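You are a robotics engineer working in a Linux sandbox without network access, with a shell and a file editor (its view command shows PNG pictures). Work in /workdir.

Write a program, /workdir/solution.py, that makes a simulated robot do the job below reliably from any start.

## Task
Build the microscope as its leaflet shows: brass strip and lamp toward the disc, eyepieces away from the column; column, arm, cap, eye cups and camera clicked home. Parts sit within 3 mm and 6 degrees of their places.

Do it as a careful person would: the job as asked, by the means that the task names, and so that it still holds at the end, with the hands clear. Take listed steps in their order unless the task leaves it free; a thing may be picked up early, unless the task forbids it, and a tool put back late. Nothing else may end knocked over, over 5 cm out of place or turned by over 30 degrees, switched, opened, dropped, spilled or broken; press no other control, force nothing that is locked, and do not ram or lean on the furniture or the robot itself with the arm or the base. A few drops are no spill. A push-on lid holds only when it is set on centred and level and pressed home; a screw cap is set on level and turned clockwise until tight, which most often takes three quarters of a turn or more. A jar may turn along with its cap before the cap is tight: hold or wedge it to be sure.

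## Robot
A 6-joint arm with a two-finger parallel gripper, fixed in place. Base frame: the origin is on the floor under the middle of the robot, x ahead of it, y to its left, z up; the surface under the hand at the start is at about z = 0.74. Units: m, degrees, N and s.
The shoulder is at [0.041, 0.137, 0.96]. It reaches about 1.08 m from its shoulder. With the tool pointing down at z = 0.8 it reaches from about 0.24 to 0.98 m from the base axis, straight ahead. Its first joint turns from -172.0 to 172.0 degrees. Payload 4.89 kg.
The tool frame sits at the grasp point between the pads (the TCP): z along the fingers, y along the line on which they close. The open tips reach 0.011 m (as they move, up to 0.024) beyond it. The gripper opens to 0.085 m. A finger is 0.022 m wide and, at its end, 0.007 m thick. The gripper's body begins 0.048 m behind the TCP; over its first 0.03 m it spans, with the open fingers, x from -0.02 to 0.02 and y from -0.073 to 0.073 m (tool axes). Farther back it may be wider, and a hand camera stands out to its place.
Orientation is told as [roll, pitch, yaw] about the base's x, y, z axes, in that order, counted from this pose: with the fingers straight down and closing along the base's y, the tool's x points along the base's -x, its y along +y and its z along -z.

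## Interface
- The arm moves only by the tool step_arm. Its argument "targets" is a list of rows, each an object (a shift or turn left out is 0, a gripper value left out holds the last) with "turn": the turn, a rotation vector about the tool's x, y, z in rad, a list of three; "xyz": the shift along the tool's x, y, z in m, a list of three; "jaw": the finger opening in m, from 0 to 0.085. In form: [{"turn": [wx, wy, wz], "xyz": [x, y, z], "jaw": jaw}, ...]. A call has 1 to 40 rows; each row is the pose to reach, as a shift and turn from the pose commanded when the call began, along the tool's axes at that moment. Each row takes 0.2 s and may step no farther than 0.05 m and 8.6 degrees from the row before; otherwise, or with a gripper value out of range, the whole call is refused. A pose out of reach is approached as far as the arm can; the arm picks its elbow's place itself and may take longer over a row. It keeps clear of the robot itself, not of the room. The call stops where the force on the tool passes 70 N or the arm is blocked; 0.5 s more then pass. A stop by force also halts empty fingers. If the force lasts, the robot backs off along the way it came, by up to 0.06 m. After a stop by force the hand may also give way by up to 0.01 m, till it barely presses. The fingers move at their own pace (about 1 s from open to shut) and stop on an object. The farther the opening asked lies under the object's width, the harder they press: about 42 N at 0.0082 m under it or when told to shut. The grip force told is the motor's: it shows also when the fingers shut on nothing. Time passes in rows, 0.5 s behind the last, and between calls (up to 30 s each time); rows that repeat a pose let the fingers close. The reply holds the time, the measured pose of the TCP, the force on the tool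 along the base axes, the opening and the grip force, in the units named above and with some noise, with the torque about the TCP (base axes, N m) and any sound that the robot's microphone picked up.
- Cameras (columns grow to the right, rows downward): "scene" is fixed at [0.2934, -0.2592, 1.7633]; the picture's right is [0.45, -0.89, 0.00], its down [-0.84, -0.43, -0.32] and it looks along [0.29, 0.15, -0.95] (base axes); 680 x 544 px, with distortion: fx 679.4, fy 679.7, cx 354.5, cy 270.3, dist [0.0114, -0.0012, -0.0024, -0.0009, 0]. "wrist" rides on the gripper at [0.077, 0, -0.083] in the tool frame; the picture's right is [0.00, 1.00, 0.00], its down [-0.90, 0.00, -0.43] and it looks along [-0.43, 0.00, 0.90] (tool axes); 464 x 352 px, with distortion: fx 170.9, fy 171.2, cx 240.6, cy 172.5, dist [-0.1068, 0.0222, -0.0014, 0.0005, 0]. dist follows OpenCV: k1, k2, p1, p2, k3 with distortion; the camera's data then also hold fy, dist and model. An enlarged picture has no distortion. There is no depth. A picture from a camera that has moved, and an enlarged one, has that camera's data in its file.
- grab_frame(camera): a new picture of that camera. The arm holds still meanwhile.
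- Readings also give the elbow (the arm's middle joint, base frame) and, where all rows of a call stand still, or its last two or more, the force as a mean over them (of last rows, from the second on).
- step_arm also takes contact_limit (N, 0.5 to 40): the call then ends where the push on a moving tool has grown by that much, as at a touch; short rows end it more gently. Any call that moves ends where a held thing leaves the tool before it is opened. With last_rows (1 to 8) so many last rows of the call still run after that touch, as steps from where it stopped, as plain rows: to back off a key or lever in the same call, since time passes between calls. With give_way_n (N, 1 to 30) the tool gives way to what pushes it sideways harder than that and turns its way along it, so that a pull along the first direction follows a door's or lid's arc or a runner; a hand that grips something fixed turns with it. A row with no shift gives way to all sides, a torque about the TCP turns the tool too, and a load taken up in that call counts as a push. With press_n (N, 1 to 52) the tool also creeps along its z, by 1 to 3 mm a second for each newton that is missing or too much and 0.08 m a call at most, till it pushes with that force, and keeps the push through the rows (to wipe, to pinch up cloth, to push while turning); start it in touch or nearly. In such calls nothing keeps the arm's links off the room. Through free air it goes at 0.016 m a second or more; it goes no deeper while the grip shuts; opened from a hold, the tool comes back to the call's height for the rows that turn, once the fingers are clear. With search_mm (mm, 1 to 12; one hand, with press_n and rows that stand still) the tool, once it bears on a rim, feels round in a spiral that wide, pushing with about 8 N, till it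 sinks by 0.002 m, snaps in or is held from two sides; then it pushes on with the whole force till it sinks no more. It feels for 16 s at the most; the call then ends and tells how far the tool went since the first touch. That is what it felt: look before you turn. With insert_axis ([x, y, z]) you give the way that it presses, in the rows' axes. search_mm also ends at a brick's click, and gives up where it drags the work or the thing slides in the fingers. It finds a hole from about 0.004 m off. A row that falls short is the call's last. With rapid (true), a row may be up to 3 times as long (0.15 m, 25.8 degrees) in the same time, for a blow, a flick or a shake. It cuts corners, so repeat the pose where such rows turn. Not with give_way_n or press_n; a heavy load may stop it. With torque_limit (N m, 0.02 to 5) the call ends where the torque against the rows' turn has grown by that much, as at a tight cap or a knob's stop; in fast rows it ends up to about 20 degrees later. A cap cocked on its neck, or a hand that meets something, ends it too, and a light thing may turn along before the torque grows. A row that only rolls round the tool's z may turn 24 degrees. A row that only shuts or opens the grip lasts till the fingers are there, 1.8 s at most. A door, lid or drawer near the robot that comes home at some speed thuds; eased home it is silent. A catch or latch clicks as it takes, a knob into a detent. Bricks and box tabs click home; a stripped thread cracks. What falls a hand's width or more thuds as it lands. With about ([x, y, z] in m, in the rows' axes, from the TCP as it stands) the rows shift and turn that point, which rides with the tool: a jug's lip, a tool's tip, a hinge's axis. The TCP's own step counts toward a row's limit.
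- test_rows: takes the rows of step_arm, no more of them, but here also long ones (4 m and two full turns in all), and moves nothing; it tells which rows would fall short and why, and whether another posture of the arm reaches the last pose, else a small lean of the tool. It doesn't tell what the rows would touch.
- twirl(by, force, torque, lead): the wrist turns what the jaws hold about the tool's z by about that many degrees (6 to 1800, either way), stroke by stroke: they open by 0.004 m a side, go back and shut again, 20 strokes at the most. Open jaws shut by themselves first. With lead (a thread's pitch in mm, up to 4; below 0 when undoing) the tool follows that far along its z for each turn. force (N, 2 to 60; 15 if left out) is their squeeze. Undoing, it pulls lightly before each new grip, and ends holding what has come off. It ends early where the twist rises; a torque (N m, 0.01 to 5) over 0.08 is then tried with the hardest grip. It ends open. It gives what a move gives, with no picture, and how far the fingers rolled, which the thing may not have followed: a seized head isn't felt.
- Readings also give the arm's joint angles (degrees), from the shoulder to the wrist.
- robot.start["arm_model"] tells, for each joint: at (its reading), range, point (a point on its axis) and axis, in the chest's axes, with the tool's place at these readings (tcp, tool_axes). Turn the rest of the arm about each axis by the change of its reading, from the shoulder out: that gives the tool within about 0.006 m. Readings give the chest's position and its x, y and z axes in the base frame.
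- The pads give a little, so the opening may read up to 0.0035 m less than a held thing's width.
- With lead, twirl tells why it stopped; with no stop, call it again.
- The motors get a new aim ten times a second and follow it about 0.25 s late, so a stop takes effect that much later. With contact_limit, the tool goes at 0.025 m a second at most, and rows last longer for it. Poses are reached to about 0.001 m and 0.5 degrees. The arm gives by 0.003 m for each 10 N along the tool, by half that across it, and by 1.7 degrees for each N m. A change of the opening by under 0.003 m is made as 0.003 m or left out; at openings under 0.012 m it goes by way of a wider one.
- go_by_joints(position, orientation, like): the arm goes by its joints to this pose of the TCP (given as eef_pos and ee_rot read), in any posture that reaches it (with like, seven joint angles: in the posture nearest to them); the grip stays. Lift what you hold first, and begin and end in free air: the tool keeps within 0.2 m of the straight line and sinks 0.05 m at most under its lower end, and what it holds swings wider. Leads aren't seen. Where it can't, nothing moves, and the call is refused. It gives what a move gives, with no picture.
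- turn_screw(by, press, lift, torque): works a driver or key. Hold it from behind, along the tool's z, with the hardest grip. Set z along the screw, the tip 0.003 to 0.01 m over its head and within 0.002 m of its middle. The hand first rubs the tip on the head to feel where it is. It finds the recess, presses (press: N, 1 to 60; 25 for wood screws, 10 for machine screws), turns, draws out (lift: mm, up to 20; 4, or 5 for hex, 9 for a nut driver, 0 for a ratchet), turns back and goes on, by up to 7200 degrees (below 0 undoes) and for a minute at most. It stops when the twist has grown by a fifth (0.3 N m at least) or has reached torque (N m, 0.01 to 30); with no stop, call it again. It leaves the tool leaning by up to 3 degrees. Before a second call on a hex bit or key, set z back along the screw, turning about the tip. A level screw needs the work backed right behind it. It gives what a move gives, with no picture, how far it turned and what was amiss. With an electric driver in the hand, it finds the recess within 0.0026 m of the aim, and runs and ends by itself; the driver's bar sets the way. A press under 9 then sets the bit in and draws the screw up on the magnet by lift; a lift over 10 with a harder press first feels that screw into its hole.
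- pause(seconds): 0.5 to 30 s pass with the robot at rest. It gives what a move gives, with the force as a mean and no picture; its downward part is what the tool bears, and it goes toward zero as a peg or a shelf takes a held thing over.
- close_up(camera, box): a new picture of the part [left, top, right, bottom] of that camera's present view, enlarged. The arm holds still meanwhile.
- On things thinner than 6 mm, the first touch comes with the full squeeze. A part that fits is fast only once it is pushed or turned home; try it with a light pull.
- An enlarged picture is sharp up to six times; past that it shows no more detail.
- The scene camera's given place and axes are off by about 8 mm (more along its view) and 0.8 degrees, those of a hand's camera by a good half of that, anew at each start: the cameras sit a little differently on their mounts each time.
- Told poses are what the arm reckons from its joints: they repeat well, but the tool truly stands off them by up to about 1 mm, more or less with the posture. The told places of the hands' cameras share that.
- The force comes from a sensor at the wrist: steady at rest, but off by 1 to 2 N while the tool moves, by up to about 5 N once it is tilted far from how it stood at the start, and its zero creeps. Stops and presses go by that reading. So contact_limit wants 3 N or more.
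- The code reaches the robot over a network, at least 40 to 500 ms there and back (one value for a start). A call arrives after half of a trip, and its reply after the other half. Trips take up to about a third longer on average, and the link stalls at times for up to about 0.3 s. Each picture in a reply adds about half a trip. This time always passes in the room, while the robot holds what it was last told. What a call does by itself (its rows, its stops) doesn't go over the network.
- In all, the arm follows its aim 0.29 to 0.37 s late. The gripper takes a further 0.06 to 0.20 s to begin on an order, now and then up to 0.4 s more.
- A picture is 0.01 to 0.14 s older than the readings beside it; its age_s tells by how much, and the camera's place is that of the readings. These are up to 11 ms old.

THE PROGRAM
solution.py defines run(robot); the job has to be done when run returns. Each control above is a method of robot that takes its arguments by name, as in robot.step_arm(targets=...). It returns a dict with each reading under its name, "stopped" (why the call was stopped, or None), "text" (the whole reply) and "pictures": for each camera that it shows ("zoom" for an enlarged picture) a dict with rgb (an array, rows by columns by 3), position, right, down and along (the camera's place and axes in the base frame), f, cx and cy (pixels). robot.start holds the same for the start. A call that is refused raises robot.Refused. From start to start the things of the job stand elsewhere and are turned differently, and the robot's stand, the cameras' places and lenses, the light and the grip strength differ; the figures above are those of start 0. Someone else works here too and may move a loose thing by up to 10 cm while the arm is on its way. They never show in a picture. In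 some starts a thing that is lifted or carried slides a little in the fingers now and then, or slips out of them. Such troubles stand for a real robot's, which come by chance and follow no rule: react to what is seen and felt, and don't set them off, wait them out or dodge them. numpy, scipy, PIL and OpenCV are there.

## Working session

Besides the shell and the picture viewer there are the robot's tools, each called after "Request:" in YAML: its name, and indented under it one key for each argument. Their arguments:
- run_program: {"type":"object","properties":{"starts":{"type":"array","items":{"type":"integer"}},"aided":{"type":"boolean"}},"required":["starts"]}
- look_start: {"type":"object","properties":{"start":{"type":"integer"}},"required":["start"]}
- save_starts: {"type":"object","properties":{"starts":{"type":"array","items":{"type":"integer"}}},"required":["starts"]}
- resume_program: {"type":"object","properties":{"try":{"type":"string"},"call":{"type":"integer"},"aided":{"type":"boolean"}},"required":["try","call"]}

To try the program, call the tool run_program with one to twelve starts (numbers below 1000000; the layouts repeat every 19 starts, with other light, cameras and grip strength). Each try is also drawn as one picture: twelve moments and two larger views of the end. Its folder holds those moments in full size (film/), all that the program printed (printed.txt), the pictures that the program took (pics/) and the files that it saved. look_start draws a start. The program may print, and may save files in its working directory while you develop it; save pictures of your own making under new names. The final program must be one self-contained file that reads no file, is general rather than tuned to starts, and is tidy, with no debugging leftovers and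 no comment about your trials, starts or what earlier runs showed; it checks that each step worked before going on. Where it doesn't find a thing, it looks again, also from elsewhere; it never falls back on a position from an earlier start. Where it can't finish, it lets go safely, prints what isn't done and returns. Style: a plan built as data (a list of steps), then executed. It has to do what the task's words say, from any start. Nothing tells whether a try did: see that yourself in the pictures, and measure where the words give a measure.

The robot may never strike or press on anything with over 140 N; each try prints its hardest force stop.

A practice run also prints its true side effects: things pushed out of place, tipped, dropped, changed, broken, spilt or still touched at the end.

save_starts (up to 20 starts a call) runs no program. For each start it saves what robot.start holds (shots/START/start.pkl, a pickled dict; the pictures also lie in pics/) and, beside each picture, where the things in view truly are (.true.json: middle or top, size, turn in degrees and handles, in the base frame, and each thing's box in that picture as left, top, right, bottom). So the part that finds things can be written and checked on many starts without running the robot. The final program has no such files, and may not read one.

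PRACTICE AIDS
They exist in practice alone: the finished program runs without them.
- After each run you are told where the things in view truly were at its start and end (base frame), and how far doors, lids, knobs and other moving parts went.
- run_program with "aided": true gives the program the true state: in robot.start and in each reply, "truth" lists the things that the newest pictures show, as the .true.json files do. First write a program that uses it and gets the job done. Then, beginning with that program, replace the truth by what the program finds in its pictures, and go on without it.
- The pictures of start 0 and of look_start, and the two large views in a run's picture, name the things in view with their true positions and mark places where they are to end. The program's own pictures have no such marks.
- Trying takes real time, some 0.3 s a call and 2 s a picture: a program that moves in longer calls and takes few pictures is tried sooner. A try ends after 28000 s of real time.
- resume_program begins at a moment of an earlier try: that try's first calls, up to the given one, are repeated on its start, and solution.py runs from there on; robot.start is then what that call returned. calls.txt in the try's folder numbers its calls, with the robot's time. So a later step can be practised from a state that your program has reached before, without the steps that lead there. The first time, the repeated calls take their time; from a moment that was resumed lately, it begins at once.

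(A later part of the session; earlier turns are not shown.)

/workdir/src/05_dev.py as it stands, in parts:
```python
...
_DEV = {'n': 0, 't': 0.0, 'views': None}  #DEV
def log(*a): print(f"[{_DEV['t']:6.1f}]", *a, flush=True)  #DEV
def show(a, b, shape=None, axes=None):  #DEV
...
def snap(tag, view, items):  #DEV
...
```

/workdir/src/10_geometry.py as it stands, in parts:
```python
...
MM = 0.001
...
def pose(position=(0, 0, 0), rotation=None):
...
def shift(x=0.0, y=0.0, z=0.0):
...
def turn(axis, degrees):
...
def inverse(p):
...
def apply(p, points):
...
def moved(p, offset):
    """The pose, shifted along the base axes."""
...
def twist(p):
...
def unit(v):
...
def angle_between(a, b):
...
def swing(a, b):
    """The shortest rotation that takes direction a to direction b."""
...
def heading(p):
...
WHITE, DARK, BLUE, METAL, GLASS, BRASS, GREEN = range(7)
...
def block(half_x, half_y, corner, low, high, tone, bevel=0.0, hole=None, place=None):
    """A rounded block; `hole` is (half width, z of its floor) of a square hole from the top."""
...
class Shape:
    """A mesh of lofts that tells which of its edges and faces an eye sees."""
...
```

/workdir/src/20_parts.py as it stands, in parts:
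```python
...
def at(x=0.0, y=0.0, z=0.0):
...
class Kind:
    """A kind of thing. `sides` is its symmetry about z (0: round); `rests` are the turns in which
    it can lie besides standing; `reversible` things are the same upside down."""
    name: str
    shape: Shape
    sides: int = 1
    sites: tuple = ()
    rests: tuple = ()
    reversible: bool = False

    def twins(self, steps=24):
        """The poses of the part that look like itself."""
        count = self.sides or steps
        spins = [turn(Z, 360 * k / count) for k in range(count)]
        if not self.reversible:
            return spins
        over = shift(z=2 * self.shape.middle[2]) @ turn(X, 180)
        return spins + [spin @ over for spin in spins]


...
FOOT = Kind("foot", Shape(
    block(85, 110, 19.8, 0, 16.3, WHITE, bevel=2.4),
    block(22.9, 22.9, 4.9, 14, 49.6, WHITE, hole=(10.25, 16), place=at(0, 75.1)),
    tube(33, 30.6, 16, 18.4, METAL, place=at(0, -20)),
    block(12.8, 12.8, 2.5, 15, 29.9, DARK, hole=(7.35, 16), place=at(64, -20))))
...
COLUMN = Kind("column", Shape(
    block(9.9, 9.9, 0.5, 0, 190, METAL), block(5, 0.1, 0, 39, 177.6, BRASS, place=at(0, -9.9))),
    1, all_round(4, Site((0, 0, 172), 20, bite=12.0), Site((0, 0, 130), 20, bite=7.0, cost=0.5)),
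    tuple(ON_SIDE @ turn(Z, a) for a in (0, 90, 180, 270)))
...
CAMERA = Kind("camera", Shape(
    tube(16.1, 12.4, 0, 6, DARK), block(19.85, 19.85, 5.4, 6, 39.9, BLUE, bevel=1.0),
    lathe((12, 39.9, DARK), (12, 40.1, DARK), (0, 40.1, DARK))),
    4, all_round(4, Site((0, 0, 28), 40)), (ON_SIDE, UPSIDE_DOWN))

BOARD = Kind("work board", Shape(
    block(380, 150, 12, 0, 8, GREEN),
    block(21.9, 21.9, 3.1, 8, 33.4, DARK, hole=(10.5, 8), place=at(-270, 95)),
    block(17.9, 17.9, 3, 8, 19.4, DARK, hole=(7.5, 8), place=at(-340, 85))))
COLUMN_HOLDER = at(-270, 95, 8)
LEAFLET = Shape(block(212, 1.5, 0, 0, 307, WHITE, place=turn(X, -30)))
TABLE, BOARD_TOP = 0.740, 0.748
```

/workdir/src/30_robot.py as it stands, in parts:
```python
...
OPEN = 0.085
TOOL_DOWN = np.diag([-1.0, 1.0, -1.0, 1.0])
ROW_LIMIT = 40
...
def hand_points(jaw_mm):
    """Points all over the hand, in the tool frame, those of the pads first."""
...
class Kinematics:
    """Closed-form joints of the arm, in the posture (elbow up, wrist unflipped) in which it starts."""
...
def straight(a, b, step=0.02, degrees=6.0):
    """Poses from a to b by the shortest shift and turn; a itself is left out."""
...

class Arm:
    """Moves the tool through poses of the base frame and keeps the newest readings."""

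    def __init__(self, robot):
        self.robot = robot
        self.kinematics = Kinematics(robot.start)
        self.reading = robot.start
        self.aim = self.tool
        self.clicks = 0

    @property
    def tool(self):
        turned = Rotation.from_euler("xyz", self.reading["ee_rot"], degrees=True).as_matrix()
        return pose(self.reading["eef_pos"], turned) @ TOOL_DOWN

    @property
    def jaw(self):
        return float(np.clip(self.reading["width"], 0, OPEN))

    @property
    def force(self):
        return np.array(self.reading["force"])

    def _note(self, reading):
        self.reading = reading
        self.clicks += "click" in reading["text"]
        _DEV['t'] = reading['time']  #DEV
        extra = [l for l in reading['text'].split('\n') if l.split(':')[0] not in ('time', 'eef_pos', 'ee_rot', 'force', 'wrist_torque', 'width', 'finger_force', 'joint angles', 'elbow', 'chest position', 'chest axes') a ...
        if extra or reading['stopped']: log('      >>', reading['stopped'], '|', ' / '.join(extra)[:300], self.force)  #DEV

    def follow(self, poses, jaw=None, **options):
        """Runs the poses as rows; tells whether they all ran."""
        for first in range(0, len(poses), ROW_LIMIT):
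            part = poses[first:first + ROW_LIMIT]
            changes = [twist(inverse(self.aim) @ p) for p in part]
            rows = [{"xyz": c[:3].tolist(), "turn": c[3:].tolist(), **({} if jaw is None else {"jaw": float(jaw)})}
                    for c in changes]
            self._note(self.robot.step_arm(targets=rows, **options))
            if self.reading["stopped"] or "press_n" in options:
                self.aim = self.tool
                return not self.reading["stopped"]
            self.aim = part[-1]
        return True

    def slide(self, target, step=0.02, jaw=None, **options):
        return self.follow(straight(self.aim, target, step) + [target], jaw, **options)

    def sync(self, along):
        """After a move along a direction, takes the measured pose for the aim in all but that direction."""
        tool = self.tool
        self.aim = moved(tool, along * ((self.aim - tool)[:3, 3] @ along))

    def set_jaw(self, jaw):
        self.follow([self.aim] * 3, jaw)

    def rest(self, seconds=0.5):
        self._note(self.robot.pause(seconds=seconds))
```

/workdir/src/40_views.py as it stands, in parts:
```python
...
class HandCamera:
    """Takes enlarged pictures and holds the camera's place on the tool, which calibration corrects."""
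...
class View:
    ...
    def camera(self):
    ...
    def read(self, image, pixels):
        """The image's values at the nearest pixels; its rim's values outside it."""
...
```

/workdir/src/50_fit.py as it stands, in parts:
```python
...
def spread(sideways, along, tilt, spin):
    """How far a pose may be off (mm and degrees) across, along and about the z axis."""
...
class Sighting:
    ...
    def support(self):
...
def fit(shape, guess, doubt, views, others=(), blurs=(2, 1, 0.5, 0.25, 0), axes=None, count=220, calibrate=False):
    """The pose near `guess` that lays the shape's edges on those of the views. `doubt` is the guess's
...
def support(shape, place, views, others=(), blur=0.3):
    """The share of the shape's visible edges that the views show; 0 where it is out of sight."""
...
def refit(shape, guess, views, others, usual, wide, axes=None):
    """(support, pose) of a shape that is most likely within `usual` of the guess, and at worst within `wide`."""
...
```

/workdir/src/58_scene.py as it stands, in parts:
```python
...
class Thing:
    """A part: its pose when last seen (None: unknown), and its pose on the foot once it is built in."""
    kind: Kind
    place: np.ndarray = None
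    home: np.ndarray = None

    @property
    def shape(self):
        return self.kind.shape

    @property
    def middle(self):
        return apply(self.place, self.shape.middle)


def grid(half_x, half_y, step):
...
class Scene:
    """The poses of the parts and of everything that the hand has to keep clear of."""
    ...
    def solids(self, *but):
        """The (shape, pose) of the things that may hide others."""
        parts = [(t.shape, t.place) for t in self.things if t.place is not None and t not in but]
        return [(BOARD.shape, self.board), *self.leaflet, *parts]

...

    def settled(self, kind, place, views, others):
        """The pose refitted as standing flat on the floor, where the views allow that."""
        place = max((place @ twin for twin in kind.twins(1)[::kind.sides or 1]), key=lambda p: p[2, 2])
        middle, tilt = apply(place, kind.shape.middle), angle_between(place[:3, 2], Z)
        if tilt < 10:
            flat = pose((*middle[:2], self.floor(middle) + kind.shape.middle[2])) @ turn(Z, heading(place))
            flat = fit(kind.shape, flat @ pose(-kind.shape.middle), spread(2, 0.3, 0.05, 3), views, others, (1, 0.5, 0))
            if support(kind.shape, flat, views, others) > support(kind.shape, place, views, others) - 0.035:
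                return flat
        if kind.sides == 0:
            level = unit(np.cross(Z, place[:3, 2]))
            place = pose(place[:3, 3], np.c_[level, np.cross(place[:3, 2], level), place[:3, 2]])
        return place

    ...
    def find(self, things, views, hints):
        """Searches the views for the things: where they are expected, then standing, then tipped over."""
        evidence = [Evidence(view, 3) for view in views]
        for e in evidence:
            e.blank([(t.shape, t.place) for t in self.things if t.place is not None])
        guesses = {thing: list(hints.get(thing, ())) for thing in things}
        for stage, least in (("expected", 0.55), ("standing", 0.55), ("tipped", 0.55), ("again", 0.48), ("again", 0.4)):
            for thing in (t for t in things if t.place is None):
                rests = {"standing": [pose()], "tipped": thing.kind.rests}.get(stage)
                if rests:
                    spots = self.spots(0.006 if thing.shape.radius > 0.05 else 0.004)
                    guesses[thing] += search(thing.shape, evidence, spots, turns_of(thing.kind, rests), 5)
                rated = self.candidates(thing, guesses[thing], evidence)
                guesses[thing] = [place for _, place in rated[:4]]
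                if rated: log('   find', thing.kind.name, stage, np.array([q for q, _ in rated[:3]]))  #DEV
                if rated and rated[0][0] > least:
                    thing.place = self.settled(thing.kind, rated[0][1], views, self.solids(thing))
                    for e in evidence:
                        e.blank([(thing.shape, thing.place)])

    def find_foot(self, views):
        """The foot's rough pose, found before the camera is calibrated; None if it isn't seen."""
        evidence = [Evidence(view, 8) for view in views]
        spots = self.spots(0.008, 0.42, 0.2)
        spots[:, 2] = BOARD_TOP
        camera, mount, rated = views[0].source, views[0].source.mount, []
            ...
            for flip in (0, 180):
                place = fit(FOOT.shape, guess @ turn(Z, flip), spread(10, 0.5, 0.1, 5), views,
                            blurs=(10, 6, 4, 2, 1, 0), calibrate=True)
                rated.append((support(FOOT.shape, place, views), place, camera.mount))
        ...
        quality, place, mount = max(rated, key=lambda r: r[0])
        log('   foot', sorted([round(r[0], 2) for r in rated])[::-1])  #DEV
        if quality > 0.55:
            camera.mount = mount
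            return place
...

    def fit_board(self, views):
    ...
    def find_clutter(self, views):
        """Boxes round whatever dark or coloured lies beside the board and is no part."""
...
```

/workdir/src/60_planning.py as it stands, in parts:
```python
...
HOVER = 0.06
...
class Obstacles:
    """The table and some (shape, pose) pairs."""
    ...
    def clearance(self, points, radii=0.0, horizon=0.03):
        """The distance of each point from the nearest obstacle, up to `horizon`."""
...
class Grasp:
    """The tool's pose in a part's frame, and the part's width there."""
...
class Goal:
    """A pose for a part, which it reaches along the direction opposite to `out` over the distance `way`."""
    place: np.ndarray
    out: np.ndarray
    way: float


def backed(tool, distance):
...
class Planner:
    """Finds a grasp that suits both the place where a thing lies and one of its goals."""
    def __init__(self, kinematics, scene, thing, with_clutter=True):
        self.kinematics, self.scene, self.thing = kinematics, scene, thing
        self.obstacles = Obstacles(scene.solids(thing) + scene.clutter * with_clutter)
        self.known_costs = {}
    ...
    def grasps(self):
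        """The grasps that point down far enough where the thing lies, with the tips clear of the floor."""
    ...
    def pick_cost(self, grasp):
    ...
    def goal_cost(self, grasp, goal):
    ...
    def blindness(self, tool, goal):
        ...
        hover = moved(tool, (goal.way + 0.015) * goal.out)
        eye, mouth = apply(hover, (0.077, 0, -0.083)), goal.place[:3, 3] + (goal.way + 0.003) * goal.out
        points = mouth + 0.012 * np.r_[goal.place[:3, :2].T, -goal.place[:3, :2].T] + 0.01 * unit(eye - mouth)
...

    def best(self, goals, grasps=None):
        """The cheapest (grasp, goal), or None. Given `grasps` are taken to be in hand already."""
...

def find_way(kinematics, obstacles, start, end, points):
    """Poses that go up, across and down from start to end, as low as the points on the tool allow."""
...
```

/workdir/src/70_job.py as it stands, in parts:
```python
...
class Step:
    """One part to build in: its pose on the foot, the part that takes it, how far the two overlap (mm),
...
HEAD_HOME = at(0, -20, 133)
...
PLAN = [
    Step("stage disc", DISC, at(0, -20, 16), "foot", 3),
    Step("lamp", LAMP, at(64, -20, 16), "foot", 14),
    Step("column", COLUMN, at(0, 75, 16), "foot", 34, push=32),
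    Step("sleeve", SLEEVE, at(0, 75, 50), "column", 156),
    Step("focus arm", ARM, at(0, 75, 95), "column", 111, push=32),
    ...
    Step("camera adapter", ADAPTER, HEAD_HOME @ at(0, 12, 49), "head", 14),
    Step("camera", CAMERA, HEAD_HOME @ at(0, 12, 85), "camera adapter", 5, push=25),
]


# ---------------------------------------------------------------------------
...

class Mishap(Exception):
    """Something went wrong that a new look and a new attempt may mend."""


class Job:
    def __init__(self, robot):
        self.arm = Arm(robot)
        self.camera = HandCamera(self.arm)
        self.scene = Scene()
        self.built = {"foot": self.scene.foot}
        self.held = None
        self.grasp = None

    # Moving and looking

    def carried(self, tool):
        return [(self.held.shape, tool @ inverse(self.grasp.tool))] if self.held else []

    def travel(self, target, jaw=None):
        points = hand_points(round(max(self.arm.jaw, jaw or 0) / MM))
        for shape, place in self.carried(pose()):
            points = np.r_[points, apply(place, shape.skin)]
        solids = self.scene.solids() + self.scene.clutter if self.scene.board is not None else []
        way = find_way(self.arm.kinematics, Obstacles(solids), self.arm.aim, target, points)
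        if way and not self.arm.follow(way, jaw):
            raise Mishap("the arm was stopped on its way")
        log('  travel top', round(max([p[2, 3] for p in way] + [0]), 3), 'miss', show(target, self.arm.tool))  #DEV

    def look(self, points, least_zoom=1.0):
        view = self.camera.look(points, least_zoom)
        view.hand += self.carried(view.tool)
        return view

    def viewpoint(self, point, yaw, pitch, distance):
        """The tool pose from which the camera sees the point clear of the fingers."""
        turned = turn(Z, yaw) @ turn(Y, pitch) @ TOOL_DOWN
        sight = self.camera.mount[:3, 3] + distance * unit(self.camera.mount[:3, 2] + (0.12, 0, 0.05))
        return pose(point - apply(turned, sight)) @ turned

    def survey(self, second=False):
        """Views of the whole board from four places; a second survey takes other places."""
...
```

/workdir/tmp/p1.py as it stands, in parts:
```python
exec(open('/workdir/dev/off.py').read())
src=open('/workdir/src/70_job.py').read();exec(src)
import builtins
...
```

View /workdir/tmp/a.png

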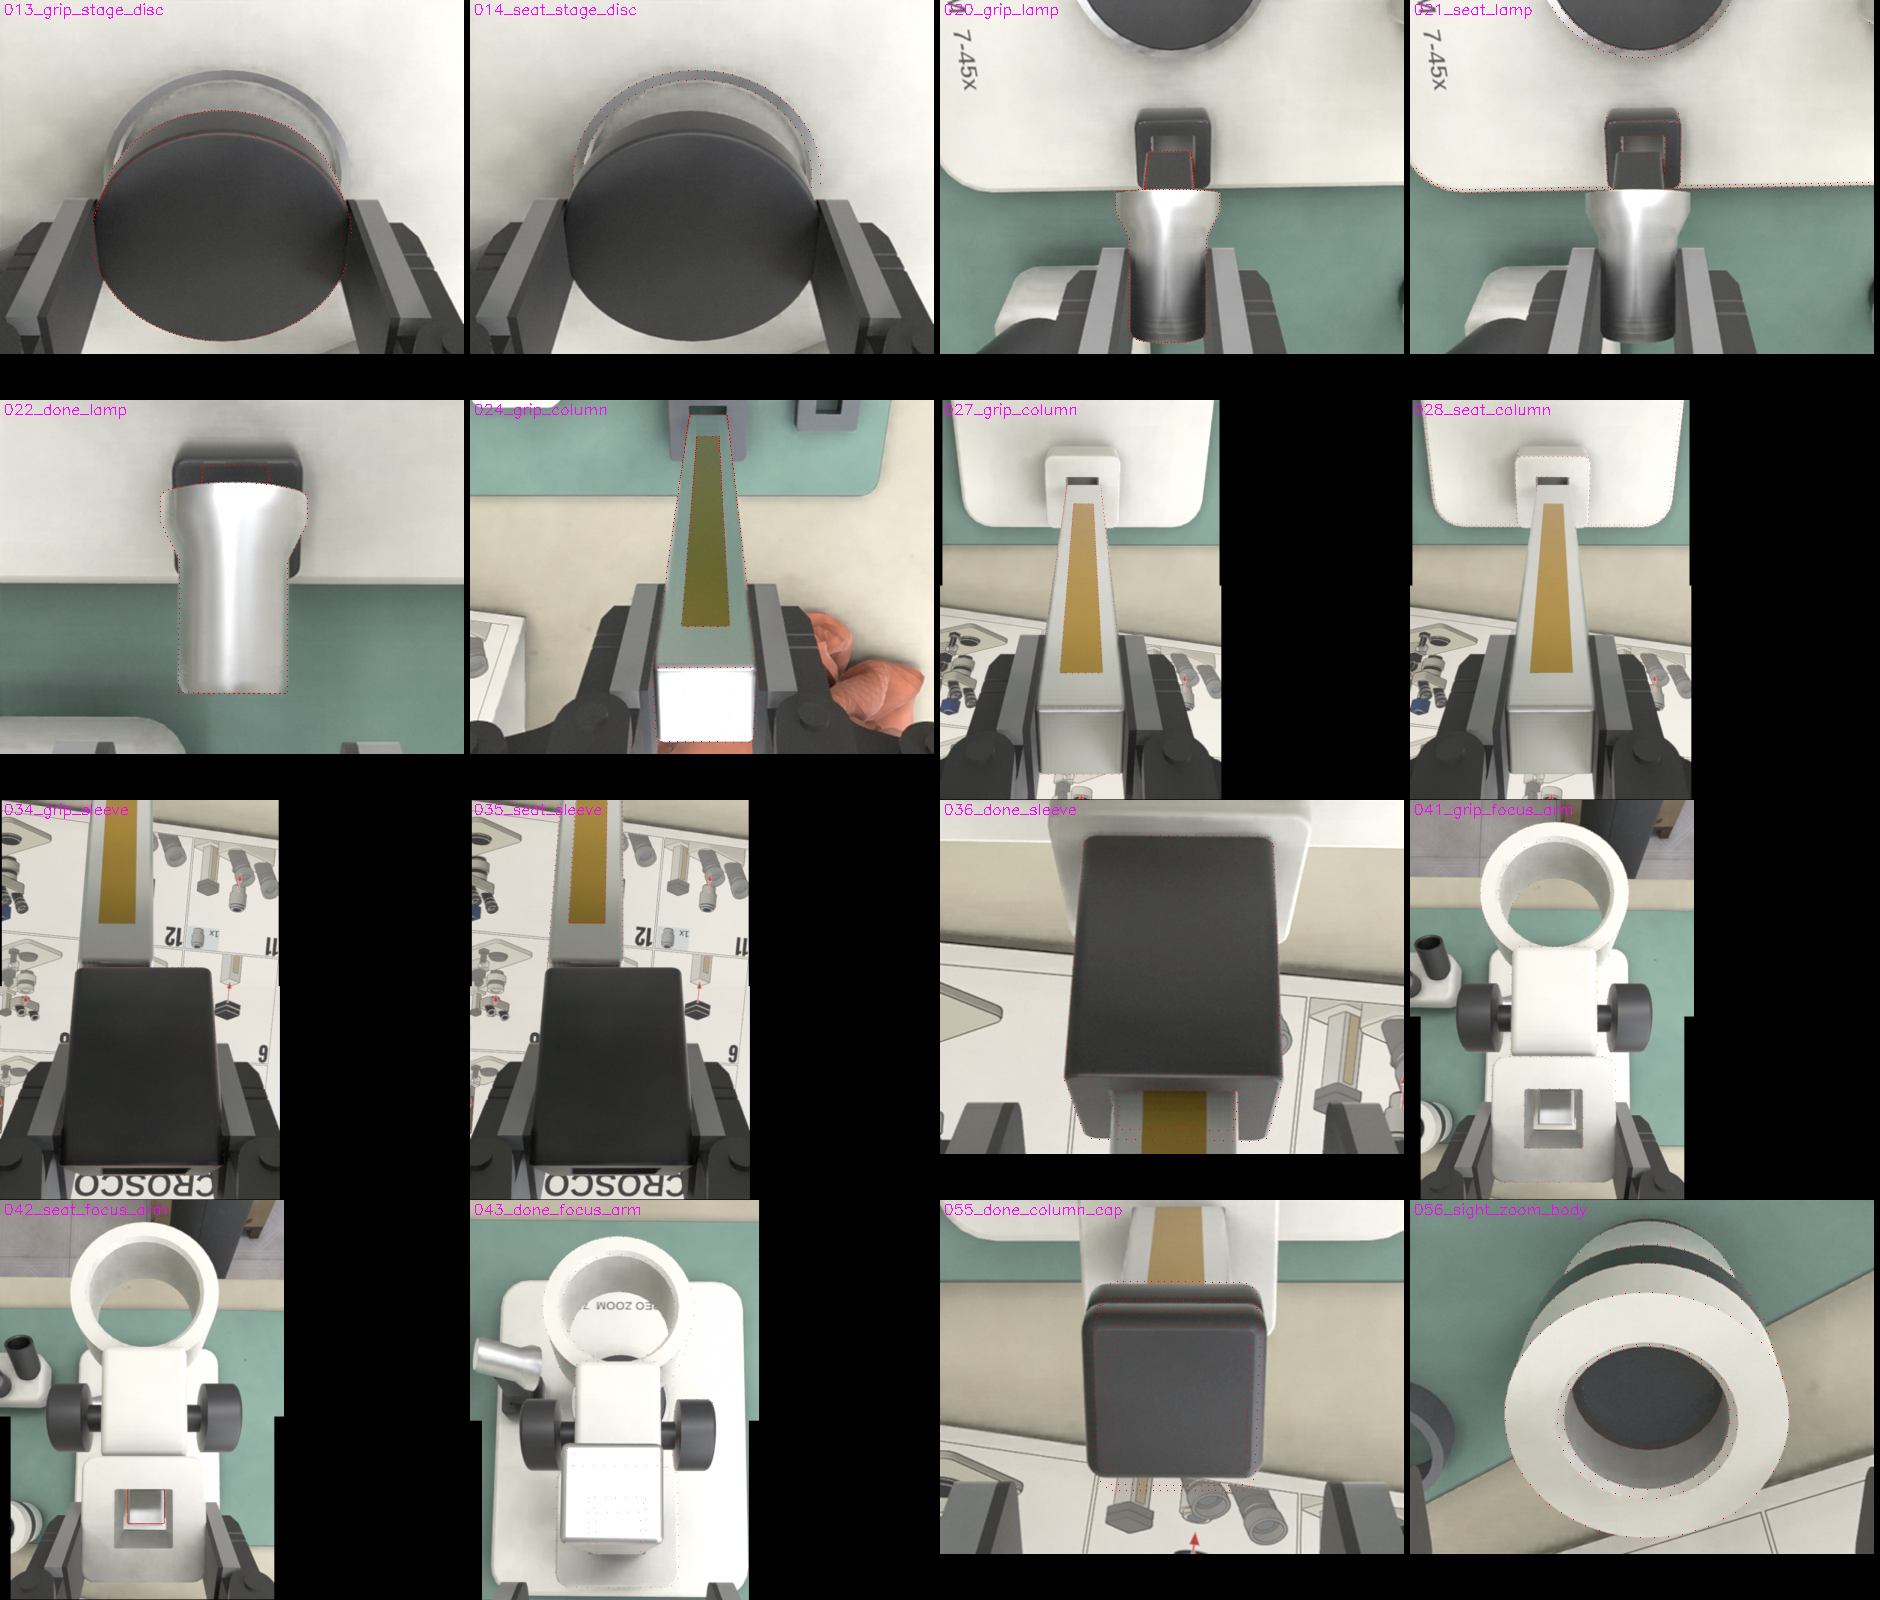

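```bash
cd /workdir && cat > dev/sub.py <<'E'
def sub(p,*pairs):
    p='/workdir/src/'+p;s=open(p).read()
    for a,b in zip(pairs[::2],pairs[1::2]):
        assert a in s,(p,a)
        s=s.replace(a,b)
    open(p,'w').write(s)
def cut(p,a,b,new):
    p='/workdir/src/'+p;s=open(p).read();i=s.index(a);j=len(s) if b is None else s.index(b,i)
    open(p,'w').write(s[:i]+new+s[j:])
E
python3 - <<'E'
exec(open('/workdir/dev/sub.py').read())
cut('30_robot.py','class Arm:',None,'''class Arm:
    """Moves the tool through poses of the base frame. Rows count from the pose last commanded,
    which is reckoned along in `aim`."""

    def __init__(self, robot):
        self.robot = robot
        self.kinematics = Kinematics(robot.start)
        self.reading = robot.start
        self.aim = self.tool
        self.clicks = 0

    @property
    def tool(self):
        turned = Rotation.from_euler("xyz", self.reading["ee_rot"], degrees=True).as_matrix()
        return pose(self.reading["eef_pos"], turned) @ TOOL_DOWN

    @property
    def jaw(self):
        return float(np.clip(self.reading["width"], 0, OPEN))

    @property
    def force(self):
        return np.array(self.reading["force"])

    def _note(self, reading):
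        self.reading = reading
        heard = reading["text"].partition("heard")[2]
        self.clicks += "snap" in heard or "click" in heard
        _DEV['t'] = reading['time']  #DEV
        extra = [l for l in reading['text'].split('\\n') if l.split(':')[0] not in ('time', 'eef_pos', 'ee_rot', 'force', 'mean force', 'wrist_torque', 'width', 'finger_force', 'joint angles', 'elbow', 'chest position', 'chest axes') and 'joints allow' not in l and 'as much as was asked' not in l and l.strip()]  #DEV
        if extra: log('      >>', ' / '.join(extra)[:300], self.force)  #DEV

    def follow(self, poses, jaw=None, **options):
        """Runs the poses as rows; tells whether they all ran."""
        for first in range(0, len(poses), ROW_LIMIT):
            part = poses[first:first + ROW_LIMIT]
            changes = [twist(inverse(self.aim) @ p) for p in part]
            rows = [{"xyz": c[:3].tolist(), "turn": c[3:].tolist(), **({} if jaw is None else {"jaw": float(jaw)})}
                    for c in changes]
            self._note(self.robot.step_arm(targets=rows, **options))
            if self.reading["stopped"] or "press_n" in options:
                self.aim = self.tool
                return not self.reading["stopped"]
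            self.aim = part[-1]
        return True

    def slide(self, target, step=0.02, **options):
        return self.follow(straight(self.aim, target, step) + [target], **options)

    def advance(self, offset, step=0.02, **options):
        return self.slide(moved(self.aim, offset), step, **options)

    def sync(self, along=(0, 0, 0)):
        """Takes the measured pose for the aim, but for the little that it lags along the last move."""
        tool, along = self.tool, np.asarray(along, float)
        self.aim = moved(tool, along * np.clip((self.aim - tool)[:3, 3] @ along, -0.7 * MM, 0.7 * MM))

    def press(self, direction, force, rows=8, **options):
        axis = (direction @ self.aim[:3, :3]).tolist()
        return self.follow([self.aim] * rows, press_n=force, insert_axis=axis, **options)

    def ease(self, direction):
        """Backs off till the tool hardly pushes along the direction."""
        for _ in range(4):
            push = -self.force @ direction
            if push > 5:
                self.follow([moved(self.aim, -direction * max(push * 0.25, 1.5) * MM)] * 4)

    def set_jaw(self, jaw):
        self.follow([self.aim] * 3, jaw)
''')
sub('60_planning.py','''    """A pose for a part, which it reaches along the direction opposite to `out` over the distance `way`."""
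    place: np.ndarray
    out: np.ndarray
    way: float
''','''    """A pose for a part, which it reaches against the direction `out` over the distance `way`."""
    place: np.ndarray
    out: np.ndarray
    way: float
    cost: float = 0.0

    @property
    def mouth(self):
        return self.place[:3, 3] + self.way * self.out


@dataclass
class Choice:
    cost: float = np.inf
    thing: Thing = None
    grasp: Grasp = None
    goal: Goal = None
''','''eye, mouth = apply(hover, (0.077, 0, -0.083)), goal.place[:3, 3] + (goal.way + 0.003) * goal.out''','''eye, mouth = apply(hover, (0.077, 0, -0.083)), goal.mouth + 0.003 * goal.out''',
'''        self.obstacles = Obstacles(scene.solids(thing) + scene.clutter * with_clutter)''','''        self.obstacles = Obstacles(scene.solids(thing) + scene.clutter * with_clutter)''')
cut('60_planning.py','    def best(self','def find_way','''    def best(self, goals, in_hand=None):
        """The cheapest choice of grasp and goal; with the grasp `in_hand`, of the goal alone."""
        choice = Choice()
        for grasp in [in_hand] if in_hand else self.grasps():
            if grasp.cost >= choice.cost or not goals:
                break
            cost = grasp.cost + (0 if in_hand else self.pick_cost(grasp))
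            for goal in goals if cost < choice.cost else ():
                total = cost + goal.cost + self.goal_cost(grasp, goal)
                if total < choice.cost:
                    choice = Choice(total, self.thing, grasp, goal)
        return choice

    def resting_goals(self, rest):
        """Goals that lay the thing down in the given turn where the board is free."""
        shape, goals = self.thing.shape, []
        height = -((shape.points - shape.middle) @ rest[2, :3]).min()
        for spot in self.scene.free_spots(self.thing):
            goals += [Goal(pose(spot + height * Z) @ turn(Z, angle) @ rest @ pose(-shape.middle), Z, 0.0)
                      for angle in range(0, 360, 30)]
        return goals

    def detour(self, goals):
        """A choice that lays the thing down in such a way that a second grasp can bring it to a goal."""
        thing, place, best = self.thing, self.thing.place, Choice()
        for rest in (pose(), pose(rotation=place[:3, :3]), *thing.kind.rests):
            stops = [stop for stop in self.resting_goals(rest)[:12] if self.best([stop]).grasp]
            for stop in stops:
                thing.place = stop.place
                stop.cost = self.best(goals).cost
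            thing.place = place
            best = self.best([stop for stop in stops if stop.cost < np.inf])
            if best.grasp:
                break
        return best


''')
sub('58_scene.py','''    def settled(self''','''    def free_spots(self, thing, count=2):
        """The places on the board that lie farthest from all other things."""
        spots = self.spots(0.01, 0.37 - thing.shape.radius, 0.14 - thing.shape.radius)
        points = np.c_[spots[:, :2], np.full(len(spots), BOARD_TOP + 0.012)]
        solids = [(HOLDERS, self.board), *self.solids(thing)[1:], *self.clutter]
        room = np.min([shape.clearance(apply(inverse(place), points)) for shape, place in solids], axis=0)
        merit, found = np.minimum(room, 0.11) - 0.05 * np.linalg.norm(spots[:, :2] - (0.55, 0), axis=1), []
        for _ in range(count):
            found.append(spots[merit.argmax()])
            merit[np.linalg.norm(spots - found[-1], axis=1) < 0.08] = -np.inf
        return found

    def carry_along(self, thing, place):
        """Gives a built-in thing a new pose, and shifts and turns with it all that was built in after it."""
        change = place @ inverse(thing.place)
        for other in self.things:
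            if other.home is not None and other.stands_on(thing):
                other.place = change @ other.place

    def settled(self''','''    home: np.ndarray = None

''','''    home: np.ndarray = None
    base: "Thing" = None

    def stands_on(self, other):
        return self is other or (self.base is not None and self.base.stands_on(other))

''','''    """A part: its pose when last seen (None: unknown), and its pose on the foot once it is built in."""''','''    """A part: its pose when last seen (None: unknown); once built in, its due pose on the foot and what bears it."""''',
'and shifts and turns with it all that was built in after it.','and moves all that it bears along with it.',
'if other.home is not None and other.stands_on(thing):','if other.stands_on(thing):',
'''    def find_foot(self, views):
        """The foot's rough pose, found before the camera is calibrated; None if it isn't seen."""''','''    def find_foot(self, views, calibrate):
        """The foot's pose, found with or without a first calibration of the camera; None if it isn't seen."""''',
'blurs=(10, 6, 4, 2, 1, 0), calibrate=True)','blurs=(10, 6, 4, 2, 1, 0), calibrate=calibrate)',
'''        if quality > 0.55:
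            camera.mount''','''        if quality > (0.55 if calibrate else 0.4):
            camera.mount''',"sorted([round(r[0], 2) for r in rated])[::-1]","np.sort([r[0] for r in rated])[::-1]")
sub('20_parts.py','''BOARD = Kind("work board", Shape(
    block(380, 150, 12, 0, 8, GREEN),
    block(21.9, 21.9, 3.1, 8, 33.4, DARK, hole=(10.5, 8), place=at(-270, 95)),
    block(17.9, 17.9, 3, 8, 19.4, DARK, hole=(7.5, 8), place=at(-340, 85))))
''','''HOLDERS = Shape(block(21.9, 21.9, 3.1, 8, 33.4, DARK, hole=(10.5, 8), place=at(-270, 95)),
                block(17.9, 17.9, 3, 8, 19.4, DARK, hole=(7.5, 8), place=at(-340, 85)))
BOARD = Shape(block(380, 150, 12, 0, 8, GREEN), *HOLDERS.lofts)
''')
sub('58_scene.py','BOARD.shape','BOARD')
cut('70_job.py','class Mishap',None,'''class Mishap(Exception):
    """Something went wrong that a new attempt may mend."""


class Misplaced(Mishap):
    """Things are not where they were last seen."""


def slip_spread():
    """How far a part may have slid and turned between the pads, in the tool's axes."""
    return np.r_[np.array([5, 1, 5]) * MM, np.radians([2, 10, 4])]


def levelled(place, due, pivot):
    """The pose, turned about a point till its z is that of the due pose."""
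    return pose(pivot, swing(place[:3, 2], due[:3, 2])) @ pose(-pivot) @ place


class Job:
    def __init__(self, robot):
        self.arm = Arm(robot)
        self.camera = HandCamera(self.arm)
        self.scene = Scene()
        self.built = {"foot": self.scene.foot}
        self.held = None
        self.grasp = None

    # Moving and looking

    def carried(self, tool):
        return [(self.held.shape, tool @ inverse(self.grasp.tool))] if self.held else []

    def planner(self, thing, with_clutter=True):
        return Planner(self.arm.kinematics, self.scene, thing, with_clutter)

    def travel(self, target, jaw=None):
        arm, points = self.arm, hand_points(round(max(self.arm.jaw, jaw or 0) / MM))
        for shape, place in self.carried(pose()):
            points = np.r_[points, apply(place, shape.skin)]
        solids = self.scene.solids() + self.scene.clutter if self.scene.board is not None else []
        way = find_way(arm.kinematics, Obstacles(solids), arm.aim, target, points)
        if not arm.follow(way or [target], jaw):
            raise Misplaced("the arm was stopped on its way")
        log('  travel top', round(max([p[2, 3] for p in way] + [0]), 3), 'miss', show(target, self.arm.tool))  #DEV
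        arm.sync()
        if np.linalg.norm((arm.tool - target)[:3, 3]) > 0.004:
            arm.slide(target)
            arm.sync()
        self.check_hold()

    def look(self, points, least_zoom=1.0):
        view = self.camera.look(points, least_zoom)
        view.hand += self.carried(view.tool)
        return view

    def viewpoint(self, point, yaw, pitch, distance):
        """The tool pose from which the camera sees the point clear of the fingers."""
        turned = turn(Z, yaw) @ turn(Y, pitch) @ TOOL_DOWN
        sight = self.camera.mount[:3, 3] + distance * unit(self.camera.mount[:3, 2] + (0.12, 0, 0.05))
        return pose(point - apply(turned, sight)) @ turned

    def survey(self, second=False):
        """Views of the whole board from four places; a second survey takes other places."""
        board, views = self.scene.board, []
        hang = max([apply(place, shape.points)[:, 2].max() for shape, place in self.carried(pose())] + [0.02])
        ahead, pitch = (-0.04, -12) if second else (0.07, 0)
        stations = (-0.4, -0.15, 0.15, 0.4) if second else (-0.3, -0.1, 0.1, 0.3)
        for x in stations[::-1 if apply(inverse(board), self.arm.aim[:3, 3])[0] > 0 else 1]:
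            self.travel(pose((*apply(board, (x, ahead, 0))[:2], 1.06 + hang)) @ turn(Y, pitch) @ TOOL_DOWN,
                        None if self.held else OPEN)
            views.append(self.look(apply(board, [(x + dx, y, 0) for dx in (-0.27, 0, 0.27) for y in (-0.22, 0.28)]), 2.4))
        return views

    # Getting to know the table

    def explore(self):
        scene = self.scene
        self.find_board()
        for second in (False, True):
            views = self.survey(second)
            scene.foot.place = scene.find_foot(views, calibrate=True)
            if scene.foot.place is not None:
                break
        else:
            raise Mishap("the foot is not to be seen")
        self.calibrate(views)
        scene.fit_board(views)
        self.find_leaflet(views)
        column = next(thing for thing in scene.things if thing.kind is COLUMN)
        self.find_parts(views, {column: [scene.board @ COLUMN_HOLDER @ turn(Z, 90 * k) for k in range(4)]})

    def find_board(self):
        self.travel(moved(self.arm.aim, (1.2 - self.arm.aim[2, 3]) * Z), OPEN)
        views = []
        for y in (-0.05, 0.3, -0.4):
            self.travel(shift(0.55, y, 1.2) @ TOOL_DOWN)
            views.append(self.look(apply(shift(0.58, y, TABLE), grid(0.36, 0.72, 0.03).reshape(-1, 3))))
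            self.scene.board = find_board(views)
            if self.scene.board is not None:
                return
        raise Mishap("the work board is not to be seen")

    def calibrate(self, views):
        """Corrects the camera's mount from views of the foot all round."""
        foot, views = self.scene.foot, list(views)
        for yaw, pitch, distance in ((90, -20, 0.33), (0, 0, 0.3), (-90, -20, 0.33)):
            self.travel(self.viewpoint(foot.middle, yaw, pitch, distance))
            views.append(self.look(apply(foot.place, foot.shape.points), 3.0))
        foot.place = fit(FOOT.shape, foot.place, spread(5, 0.3, 0.02, 3), views, blurs=(5, 3, 2, 1, 0.5, 0, 0),
                         count=400, calibrate=True)
        log('  mount', show(self.camera.told_mount, self.camera.mount, axes=self.camera.told_mount), np.array([support(FOOT.shape, foot.place, [v]) for v in views]))  #DEV
        for v in views[-3:]: snap('calib', v, [(FOOT.shape, foot.place)])  #DEV

    def find_leaflet(self, views):
        scene = self.scene
        for x in (0.05, -0.15, 0.25):
            self.travel(pose((*apply(scene.board, (x, -0.02, 0))[:2], 1.16)) @ turn(Y, -28) @ TOOL_DOWN)
            space = [(x + dx, y, z) for dx in (-0.36, 0, 0.36) for y, z in ((0.13, 0), (0.33, 0.29))]
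            view = self.look(apply(scene.board, space))
            found = scene.find_leaflet(view, views)
            snap('leaflet', view, scene.leaflet)  #DEV
            if found:
                return

    def find_parts(self, views, hints):
        """Finds all loose parts in the views of a survey, and surveys from elsewhere if one is missing."""
        scene = self.scene
        loose = [thing for thing in scene.things if thing.home is None and thing is not self.held]
        for thing in loose:
            thing.place = None
        scene.find(loose, views, hints)
        if any(thing.place is None or thing.doubtful for thing in loose):
            views = views + self.survey(second=True)
            for thing in (t for t in loose if t.doubtful):
                hints[thing], thing.place = [thing.place], None
            scene.find(loose, views, hints)
        scene.find_clutter(views)
        for v in views: snap('survey', v, scene.solids() + scene.clutter)  #DEV

    def look_round(self, step):
        """Finds the foot and the loose parts anew."""
        scene, foot, views = self.scene, self.scene.foot, self.survey()
        others = [(t.shape, t.place) for t in self.built.values() if t is not foot]
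        quality, place = refit(FOOT.shape, foot.place, views, others, spread(1, 0.1, 0.02, 0.5), spread(6, 0.1, 0.02, 5))
        if quality < 0.55:
            place = scene.find_foot(views, calibrate=False)
        if place is not None:
            scene.carry_along(foot, place)
        hints = {thing: [] if thing.place is None else [thing.place] for thing in scene.things}
        for thing in (t for t in scene.things if t.kind is step.kind and t.place is None):
            hints[thing].append(self.seat(step))
        self.find_parts(views, hints)

    # Taking a part

    def seat(self, step, onto_place=None):
        onto = self.built[step.onto]
        return (onto.place if onto_place is None else onto_place) @ inverse(onto.home) @ step.home

    def goals(self, step):
        seat = self.seat(step)
        return [Goal(seat @ twin, seat[:3, 2], step.overlap * MM) for twin in step.kind.twins()]

    def misfit(self, step, place):
        """How far a pose is from the seat: (mm sideways, mm short, degrees tilted, degrees turned)."""
        seat = self.seat(step)
        off = max((inverse(seat) @ place @ twin for twin in step.kind.twins()), key=np.trace)
        return (np.hypot(*off[:2, 3]) / MM, off[2, 3] / MM, angle_between(off[:3, 2], Z),
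                abs(heading(off)) if step.kind.sides else 0.0)

    def started(self, step, place):
        """Whether a part in that pose is already partly in its seat."""
        sideways, short, tilted, turned = self.misfit(step, place)
        return sideways < 2 + short / 100 and short < step.overlap - 1 and tilted < 5 and turned < 5

    def choose(self, step):
        """The loose part for a step and how to take it: straight to its seat if that can be done."""
        things = [t for t in self.scene.things if t.kind is step.kind and t.home is None and t.place is not None]
        if not things:
            raise Misplaced(f"no {step.kind.name} is to be seen")
        goals = self.goals(step)
        for thing in things:
            if self.started(step, thing.place):
                nearest = max(goals, key=lambda goal: np.trace(inverse(goal.place) @ thing.place))
                return self.planner(thing).best([nearest]), True
        for with_clutter, direct in itertools.product((True, False), repeat=2):
            planners = [self.planner(thing, with_clutter) for thing in things]
            choice = min((p.best(goals) if direct else p.detour(goals) for p in planners), key=lambda c: c.cost)
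            if choice.grasp:
                return choice, direct
        raise Misplaced(f"the {step.kind.name} cannot be reached")

    def fetch(self, step):
        """Takes the part for a step in a grasp that suits its seat."""
        for _ in range(3):
            choice, direct = self.choose(step)
            if choice.grasp is None:
                break
            started = self.started(step, choice.thing.place)
            log(f'  plan {choice.cost:.2f} direct {direct} started {started} grasp', choice.grasp.tool[:3, 3] * 1000, choice.grasp.tool[:3, 2], round(choice.grasp.width, 4), 'pick', (choice.thing.place @ choice.grasp.tool)[:3, 2], 'put', (choice.goal.place @ choice.grasp.tool)[:3, 2], (choice.goal.place @ choice.grasp.tool)[:3, 0])  #DEV
            self.take(choice.thing, choice.grasp)
            if started:
                return
            self.lift()
            if direct:
                return
            self.set_down(choice.goal)
        raise Misplaced(f"no grasp on the {step.kind.name} suits its seat")

    def sight(self, thing):
        """Looks at a loose thing from close by and corrects its pose."""
        view, before = self.look(apply(thing.place, thing.shape.points)), thing.middle
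        usual = spread(1.5, 0.4, 0.2, 2) if thing.place[2, 2] > 0.99995 else spread(1.2, 0.8, 2, 2)
        quality, place = refit(thing.shape, thing.place, [view], self.scene.solids(thing), usual, spread(5, 1.5, 3, 10))
        snap('sight ' + thing.kind.name, view, [(thing.shape, place)])  #DEV
        if quality < 0.48:
            raise Misplaced(f"the {thing.kind.name} is no longer where it was")
        thing.place = place
        if np.linalg.norm(thing.middle - before) > 0.006:
            raise Mishap(f"the {thing.kind.name} has shifted")

    def take(self, thing, grasp):
        arm, name = self.arm, thing.kind.name
        self.travel(backed(thing.place @ grasp.tool, HOVER), grasp.opening)
        self.sight(thing)
        tool = thing.place @ grasp.tool
        arm.slide(backed(tool, 0.045))
        arm.sync(tool[:3, 2])
        way_in = [backed(tool, back * MM) for back in (40, 35, 30, 25, 20, 16, 12, 9, 6, 3, 0, 0)]
        if not arm.follow(way_in, contact_limit=6):
            arm.slide(backed(tool, HOVER))
            raise Misplaced(f"something is in the way of the {name}")
        arm.set_jaw(max(grasp.width - thing.kind.squeeze * MM, 0))
        log(f'  shut width {arm.jaw * 1000:.1f} of {grasp.width * 1000:.1f} force {arm.reading["finger_force"]}', arm.force, 'miss', show(tool, arm.tool))  #DEV
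        if not -0.0065 < arm.jaw - grasp.width < 0.004:
            arm.set_jaw(min(grasp.opening + 0.006, OPEN))
            arm.slide(backed(tool, HOVER))
            raise Misplaced(f"the fingers missed the {name}")
        self.held, self.grasp = thing, Grasp(inverse(thing.place) @ arm.tool, grasp.width, 0.0)
        thing.place = None

    def lift(self):
        if not self.arm.advance(0.04 * Z, 0.008):
            self.check_hold()
            raise Mishap(f"the {self.held.kind.name} did not come up")
        self.check_grip(spread(0.7, 0.4, 1.0, 1.5))

    def check_hold(self):
        if self.held and (self.arm.jaw < self.grasp.width - 0.0075 or self.arm.reading["finger_force"] < 2):
            name, self.held = self.held.kind.name, None
            raise Misplaced(f"the {name} slipped out of the fingers")

    def check_grip(self, usual, also=()):
        """Looks at the held thing, with some more points in the picture, and corrects the grasp."""
        self.check_hold()
        shape, others = self.held.shape, self.scene.solids()
        view = self.camera.look(np.array([*apply(self.arm.tool @ inverse(self.grasp.tool), shape.points), *also]), 3.0)
        quality, place = refit(shape, view.tool @ inverse(self.grasp.tool), [view], others, usual, slip_spread(), view.tool)
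        snap('grip ' + self.held.kind.name, view, [(shape, place)])  #DEV
        if quality < 0.4:
            self.grasp.cost = np.inf
            raise Mishap(f"the {self.held.kind.name} is not in the fingers as it should be")
        self.grasp.tool = inverse(place) @ view.tool
        view.hand += self.carried(view.tool)
        return view

    def let_go(self):
        """Opens the fingers and backs off; returns the thing that was held."""
        arm, thing = self.arm, self.held
        thing.place, self.held = arm.tool @ inverse(self.grasp.tool), None
        arm.set_jaw(self.grasp.release)
        arm.sync()
        arm.slide(backed(arm.aim, 0.05), 0.012)
        return thing

    def set_down(self, goal=None):
        """Lays the held thing down on the board, standing if that can be done."""
        arm, planner = self.arm, self.planner(self.held)
        as_held = pose(rotation=(arm.tool @ inverse(self.grasp.tool))[:3, :3])
        in_hand = Grasp(self.grasp.tool, self.grasp.width, 0.0)
        for rest in (pose(), *self.held.kind.rests, as_held):
            goal = goal or planner.best(planner.resting_goals(rest), in_hand).goal
        goal = goal or planner.resting_goals(as_held)[0]
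        self.travel(moved(goal.place @ self.grasp.tool, 0.04 * Z))
        if arm.advance(-0.03 * Z, 0.004, contact_limit=4):
            arm.advance(-0.025 * Z, 0.0015, contact_limit=4)
        self.let_go()

    # Building it in

    def measure(self, step, goal, views):
        """Looks at the held part and its seat together; returns the goal as it then seems to lie."""
        onto = self.built[step.onto]
        skin = apply(onto.place, onto.shape.skin)
        near = skin[np.linalg.norm(skin - goal.mouth, axis=1) < 0.06]
        views.append(self.check_grip(spread(0.4, 0.25, 0.5, 0.8), near))
        quality, place = refit(onto.shape, onto.place, views, self.scene.solids(onto), spread(1, 0.4, 0.25, 0.7),
                               spread(5, 1, 0.5, 5), onto.place)
        snap('seat ' + step.name, views[-1], [(onto.shape, place)])  #DEV
        if quality < 0.4:
            raise Misplaced(f"the {step.onto} is not where it was")
        change = levelled(place, onto.place, goal.mouth) @ inverse(onto.place)
        return Goal(change @ goal.place, goal.out, goal.way), change

    def line_up(self, step):
        """Brings the held part just over its seat; returns its goal."""
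        arm, views = self.arm, []
        due = self.planner(self.held, with_clutter=False).best(self.goals(step), self.grasp).goal
        if due is None:
            self.grasp.cost = np.inf
            raise Mishap(f"the grasp on the {step.kind.name} does not suit its seat")
        self.travel(moved(due.place @ self.grasp.tool, (due.way + 0.04) * due.out))
        goal, _ = self.measure(step, due, views)
        for _ in range(3):
            arm.slide(moved(goal.place @ self.grasp.tool, (goal.way + 0.014) * goal.out), 0.01)
            arm.sync(goal.out)
            goal, change = self.measure(step, due, views)
            if np.linalg.norm(np.cross((goal.place @ self.grasp.tool - arm.tool)[:3, 3], goal.out)) < 0.003:
                break
        self.scene.carry_along(self.built[step.onto], change @ self.built[step.onto].place)
        arm.slide(moved(goal.place @ self.grasp.tool, (goal.way + 0.008) * goal.out))
        arm.sync(goal.out)
        return goal

    def short_of(self, goal):
        """How far the held part still has to go."""
        middle = self.held.shape.middle
        return (apply(self.arm.tool @ inverse(self.grasp.tool), middle) - apply(goal.place, middle)) @ goal.out

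    def enter(self, goal):
        """Lowers the held part into the mouth of its seat, feeling for it if it catches on the rim."""
        arm, tool = self.arm, goal.place @ self.grasp.tool
        marks = goal.way + np.arange(6, -6.1, -1.5) * MM
        if not arm.follow([moved(tool, mark * goal.out) for mark in marks], contact_limit=5):
            self.check_hold()
            self.report('caught', goal)  #DEV
            if self.short_of(goal) > goal.way - min(2.5 * MM, goal.way / 2):
                arm.press(-goal.out, 10, rows=3, search_mm=3)
                self.report('search', goal)  #DEV
                arm.ease(-goal.out)

    def push_home(self, step, goal):
        """Lowers the held part onto its seat and presses it as hard as it takes."""
        arm, clicks = self.arm, self.clicks_before
        for _ in range(4):
            if self.short_of(goal) > 0.008:
                arm.advance((0.005 - self.short_of(goal)) * goal.out, 0.004, contact_limit=10)
                self.check_hold()
                self.report('slide', goal)  #DEV
        arm.advance(-(np.clip(self.short_of(goal), 0, 0.008) + 0.004) * goal.out, 0.0012, contact_limit=5)
        self.report('bottom', goal)  #DEV
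        if step.push:
            for force in (step.push, step.push + 8, step.push + 16):
                if (force == step.push or arm.clicks == clicks) and self.short_of(goal) < max(goal.way - 0.002, 0.004):
                    arm.press(-goal.out, force)
                    self.report('press', goal)  #DEV
        elif self.short_of(goal) > 0.0015:
            arm.press(-goal.out, 12)
            self.report('press', goal)  #DEV
        arm.ease(-goal.out)

    def report(self, tag, goal): log(f'  {tag}: left {self.short_of(goal) * 1000:.1f} of {goal.way * 1000:.0f}', show(goal.place @ self.grasp.tool, self.arm.tool, axes=goal.place), 'F', self.arm.force @ goal.place[:3, :3], f'w {self.arm.jaw * 1000:.1f}')  #DEV

    def withdraw(self, goal):
        self.arm.advance(max(goal.way + 0.02 - self.short_of(goal), 0.01) * goal.out, 0.005)
        self.arm.sync()

    def build_in(self, step):
        arm = self.arm
        place = arm.tool @ inverse(self.grasp.tool)
        if self.started(step, place):
            goal = max(self.goals(step), key=lambda goal: np.trace(inverse(goal.place) @ place))
        else:
            goal = self.line_up(step)
            self.clicks_before = arm.clicks
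            self.report('over', goal)  #DEV
            self.enter(goal)
        self.push_home(step, goal)
        self.check_grip(spread(0.5, 0.5, 0.5, 0.8))
        self.report('checked', goal)  #DEV
        clicked = arm.clicks > self.clicks_before
        if not (clicked if step.push else self.short_of(goal) < 0.002):
            self.withdraw(goal)
            raise Mishap(f"the {step.kind.name} did not go home")
        self.confirm(step, self.let_go())

    def confirm(self, step, thing):
        """Looks whether a part that has been let go sits in its place, and notes it as built in."""
        seat = self.seat(step)
        guess = seat if step.kind.sides != 1 else pose(seat[:3, 3], thing.place[:3, :3])
        view = self.look(apply(seat, thing.shape.points), 2.5)
        quality, thing.place = refit(thing.shape, levelled(guess, seat, seat[:3, 3]), [view], self.scene.solids(thing),
                                     spread(0.7, 0.4, 0.2, 1.0), spread(3, 5, 4, 5), seat)
        snap('done ' + step.name, view, [(thing.shape, thing.place)])  #DEV
        sideways, short, tilted, turned = self.misfit(step, thing.place)
        log('  misfit', np.array([quality, sideways, short, tilted, turned]), 'in foot frame', show(self.scene.foot.place @ step.home, thing.place, axes=self.scene.foot.place))  #DEV
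        if quality < 0.4:
            thing.place = None
            raise Misplaced(f"the {step.kind.name} is not in its place")
        if max(sideways, abs(short)) > 2.5 or max(tilted, turned) > 4:
            raise Mishap(f"the {step.kind.name} does not sit right")
        thing.place = levelled(thing.place, seat, thing.middle)
        thing.home, thing.base, self.built[step.name] = step.home, self.built[step.onto], thing

    def do(self, step):
        """Carries out a step; after a mishap it looks round, takes the part anew where needed, and goes on."""
        unsure, tries_in_hand, self.clicks_before = False, 0, self.arm.clicks
        for _ in range(ATTEMPTS):
            try:
                if unsure:
                    self.look_round(step)
                if self.held and (tries_in_hand >= 2 or self.grasp.cost == np.inf):
                    self.set_down()
                if not self.held:
                    tries_in_hand = 0
                    self.fetch(step)
                tries_in_hand += 1
                return self.build_in(step)
            except Mishap as mishap:
                print(f"{step.name}: {mishap}")
                log('MISHAP')  #DEV
                unsure = isinstance(mishap, Misplaced)
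        raise Mishap(f"the {step.name} could not be built in")

    def finish(self):
        """Puts down what is still held and takes the hand clear."""
        if self.held:
            try:
                self.set_down()
            except Mishap as mishap:
                print(mishap)
        self.arm.advance(max(1.1 - self.arm.aim[2, 3], 0.03) * Z)


def run(robot):
    job = Job(robot)
    try:
        job.explore()
        for step in PLAN:
            log('STEP', step.name, round(_time.process_time()))  #DEV
            job.do(step)
    except (Mishap, robot.Refused) as trouble:
        print(f"Stopped: {trouble}")
    job.finish()
    missing = [step.name for step in PLAN if step.name not in job.built]
    print("Not done: " + ", ".join(missing) if missing else "The microscope is built.")
''')
sub('70_job.py','''    Step("camera", CAMERA, HEAD_HOME @ at(0, 12, 85), "camera adapter", 5, push=25),
]
''','''    Step("camera", CAMERA, HEAD_HOME @ at(0, 12, 85), "camera adapter", 5, push=25),
]
ATTEMPTS = 8
''')
sub('20_parts.py','''    reversible: bool = False
''','''    reversible: bool = False
    squeeze: float = 12.0
''','''`reversible` things are the same upside down."""''','''`reversible` things are the same upside down; the fingers are
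    told to shut `squeeze` mm under its width."""''')
sub('58_scene.py','''    base: "Thing" = None
''','''    base: "Thing" = None
    doubtful: bool = False
''','''                    thing.place = self.settled(''','''                    thing.doubtful = rated[0][0] < 0.52
                    thing.place = self.settled(''')
E
sed -i 's/^def log(\*a): .*/_LOG = open("log.txt", "w") if __name__ != "__main__" else None  #DEV\ndef log(*a): print(f"[{_DEV['"'"'t'"'"']:6.1f}]", *a, flush=True, file=_LOG)  #DEV/' src/05_dev.py && sed -i "s/                log('MISHAP')  #DEV/                log('MISHAP', mishap)  #DEV/" src/70_job.py && head -6 src/05_dev.py && ./build.sh
```

```text
import numpy as np, cv2, time as _time, pickle as _pickle  #DEV
np.set_printoptions(precision=2, suppress=True, linewidth=200)  #DEV
_DEV = {'n': 0, 't': 0.0, 'views': None}  #DEV
_LOG = open("log.txt", "w") if __name__ != "__main__" else None  #DEV
def log(*a): print(f"[{_DEV['t']:6.1f}]", *a, flush=True, file=_LOG)  #DEV
def show(a, b, shape=None, axes=None):  #DEV
1882 solution.py
```

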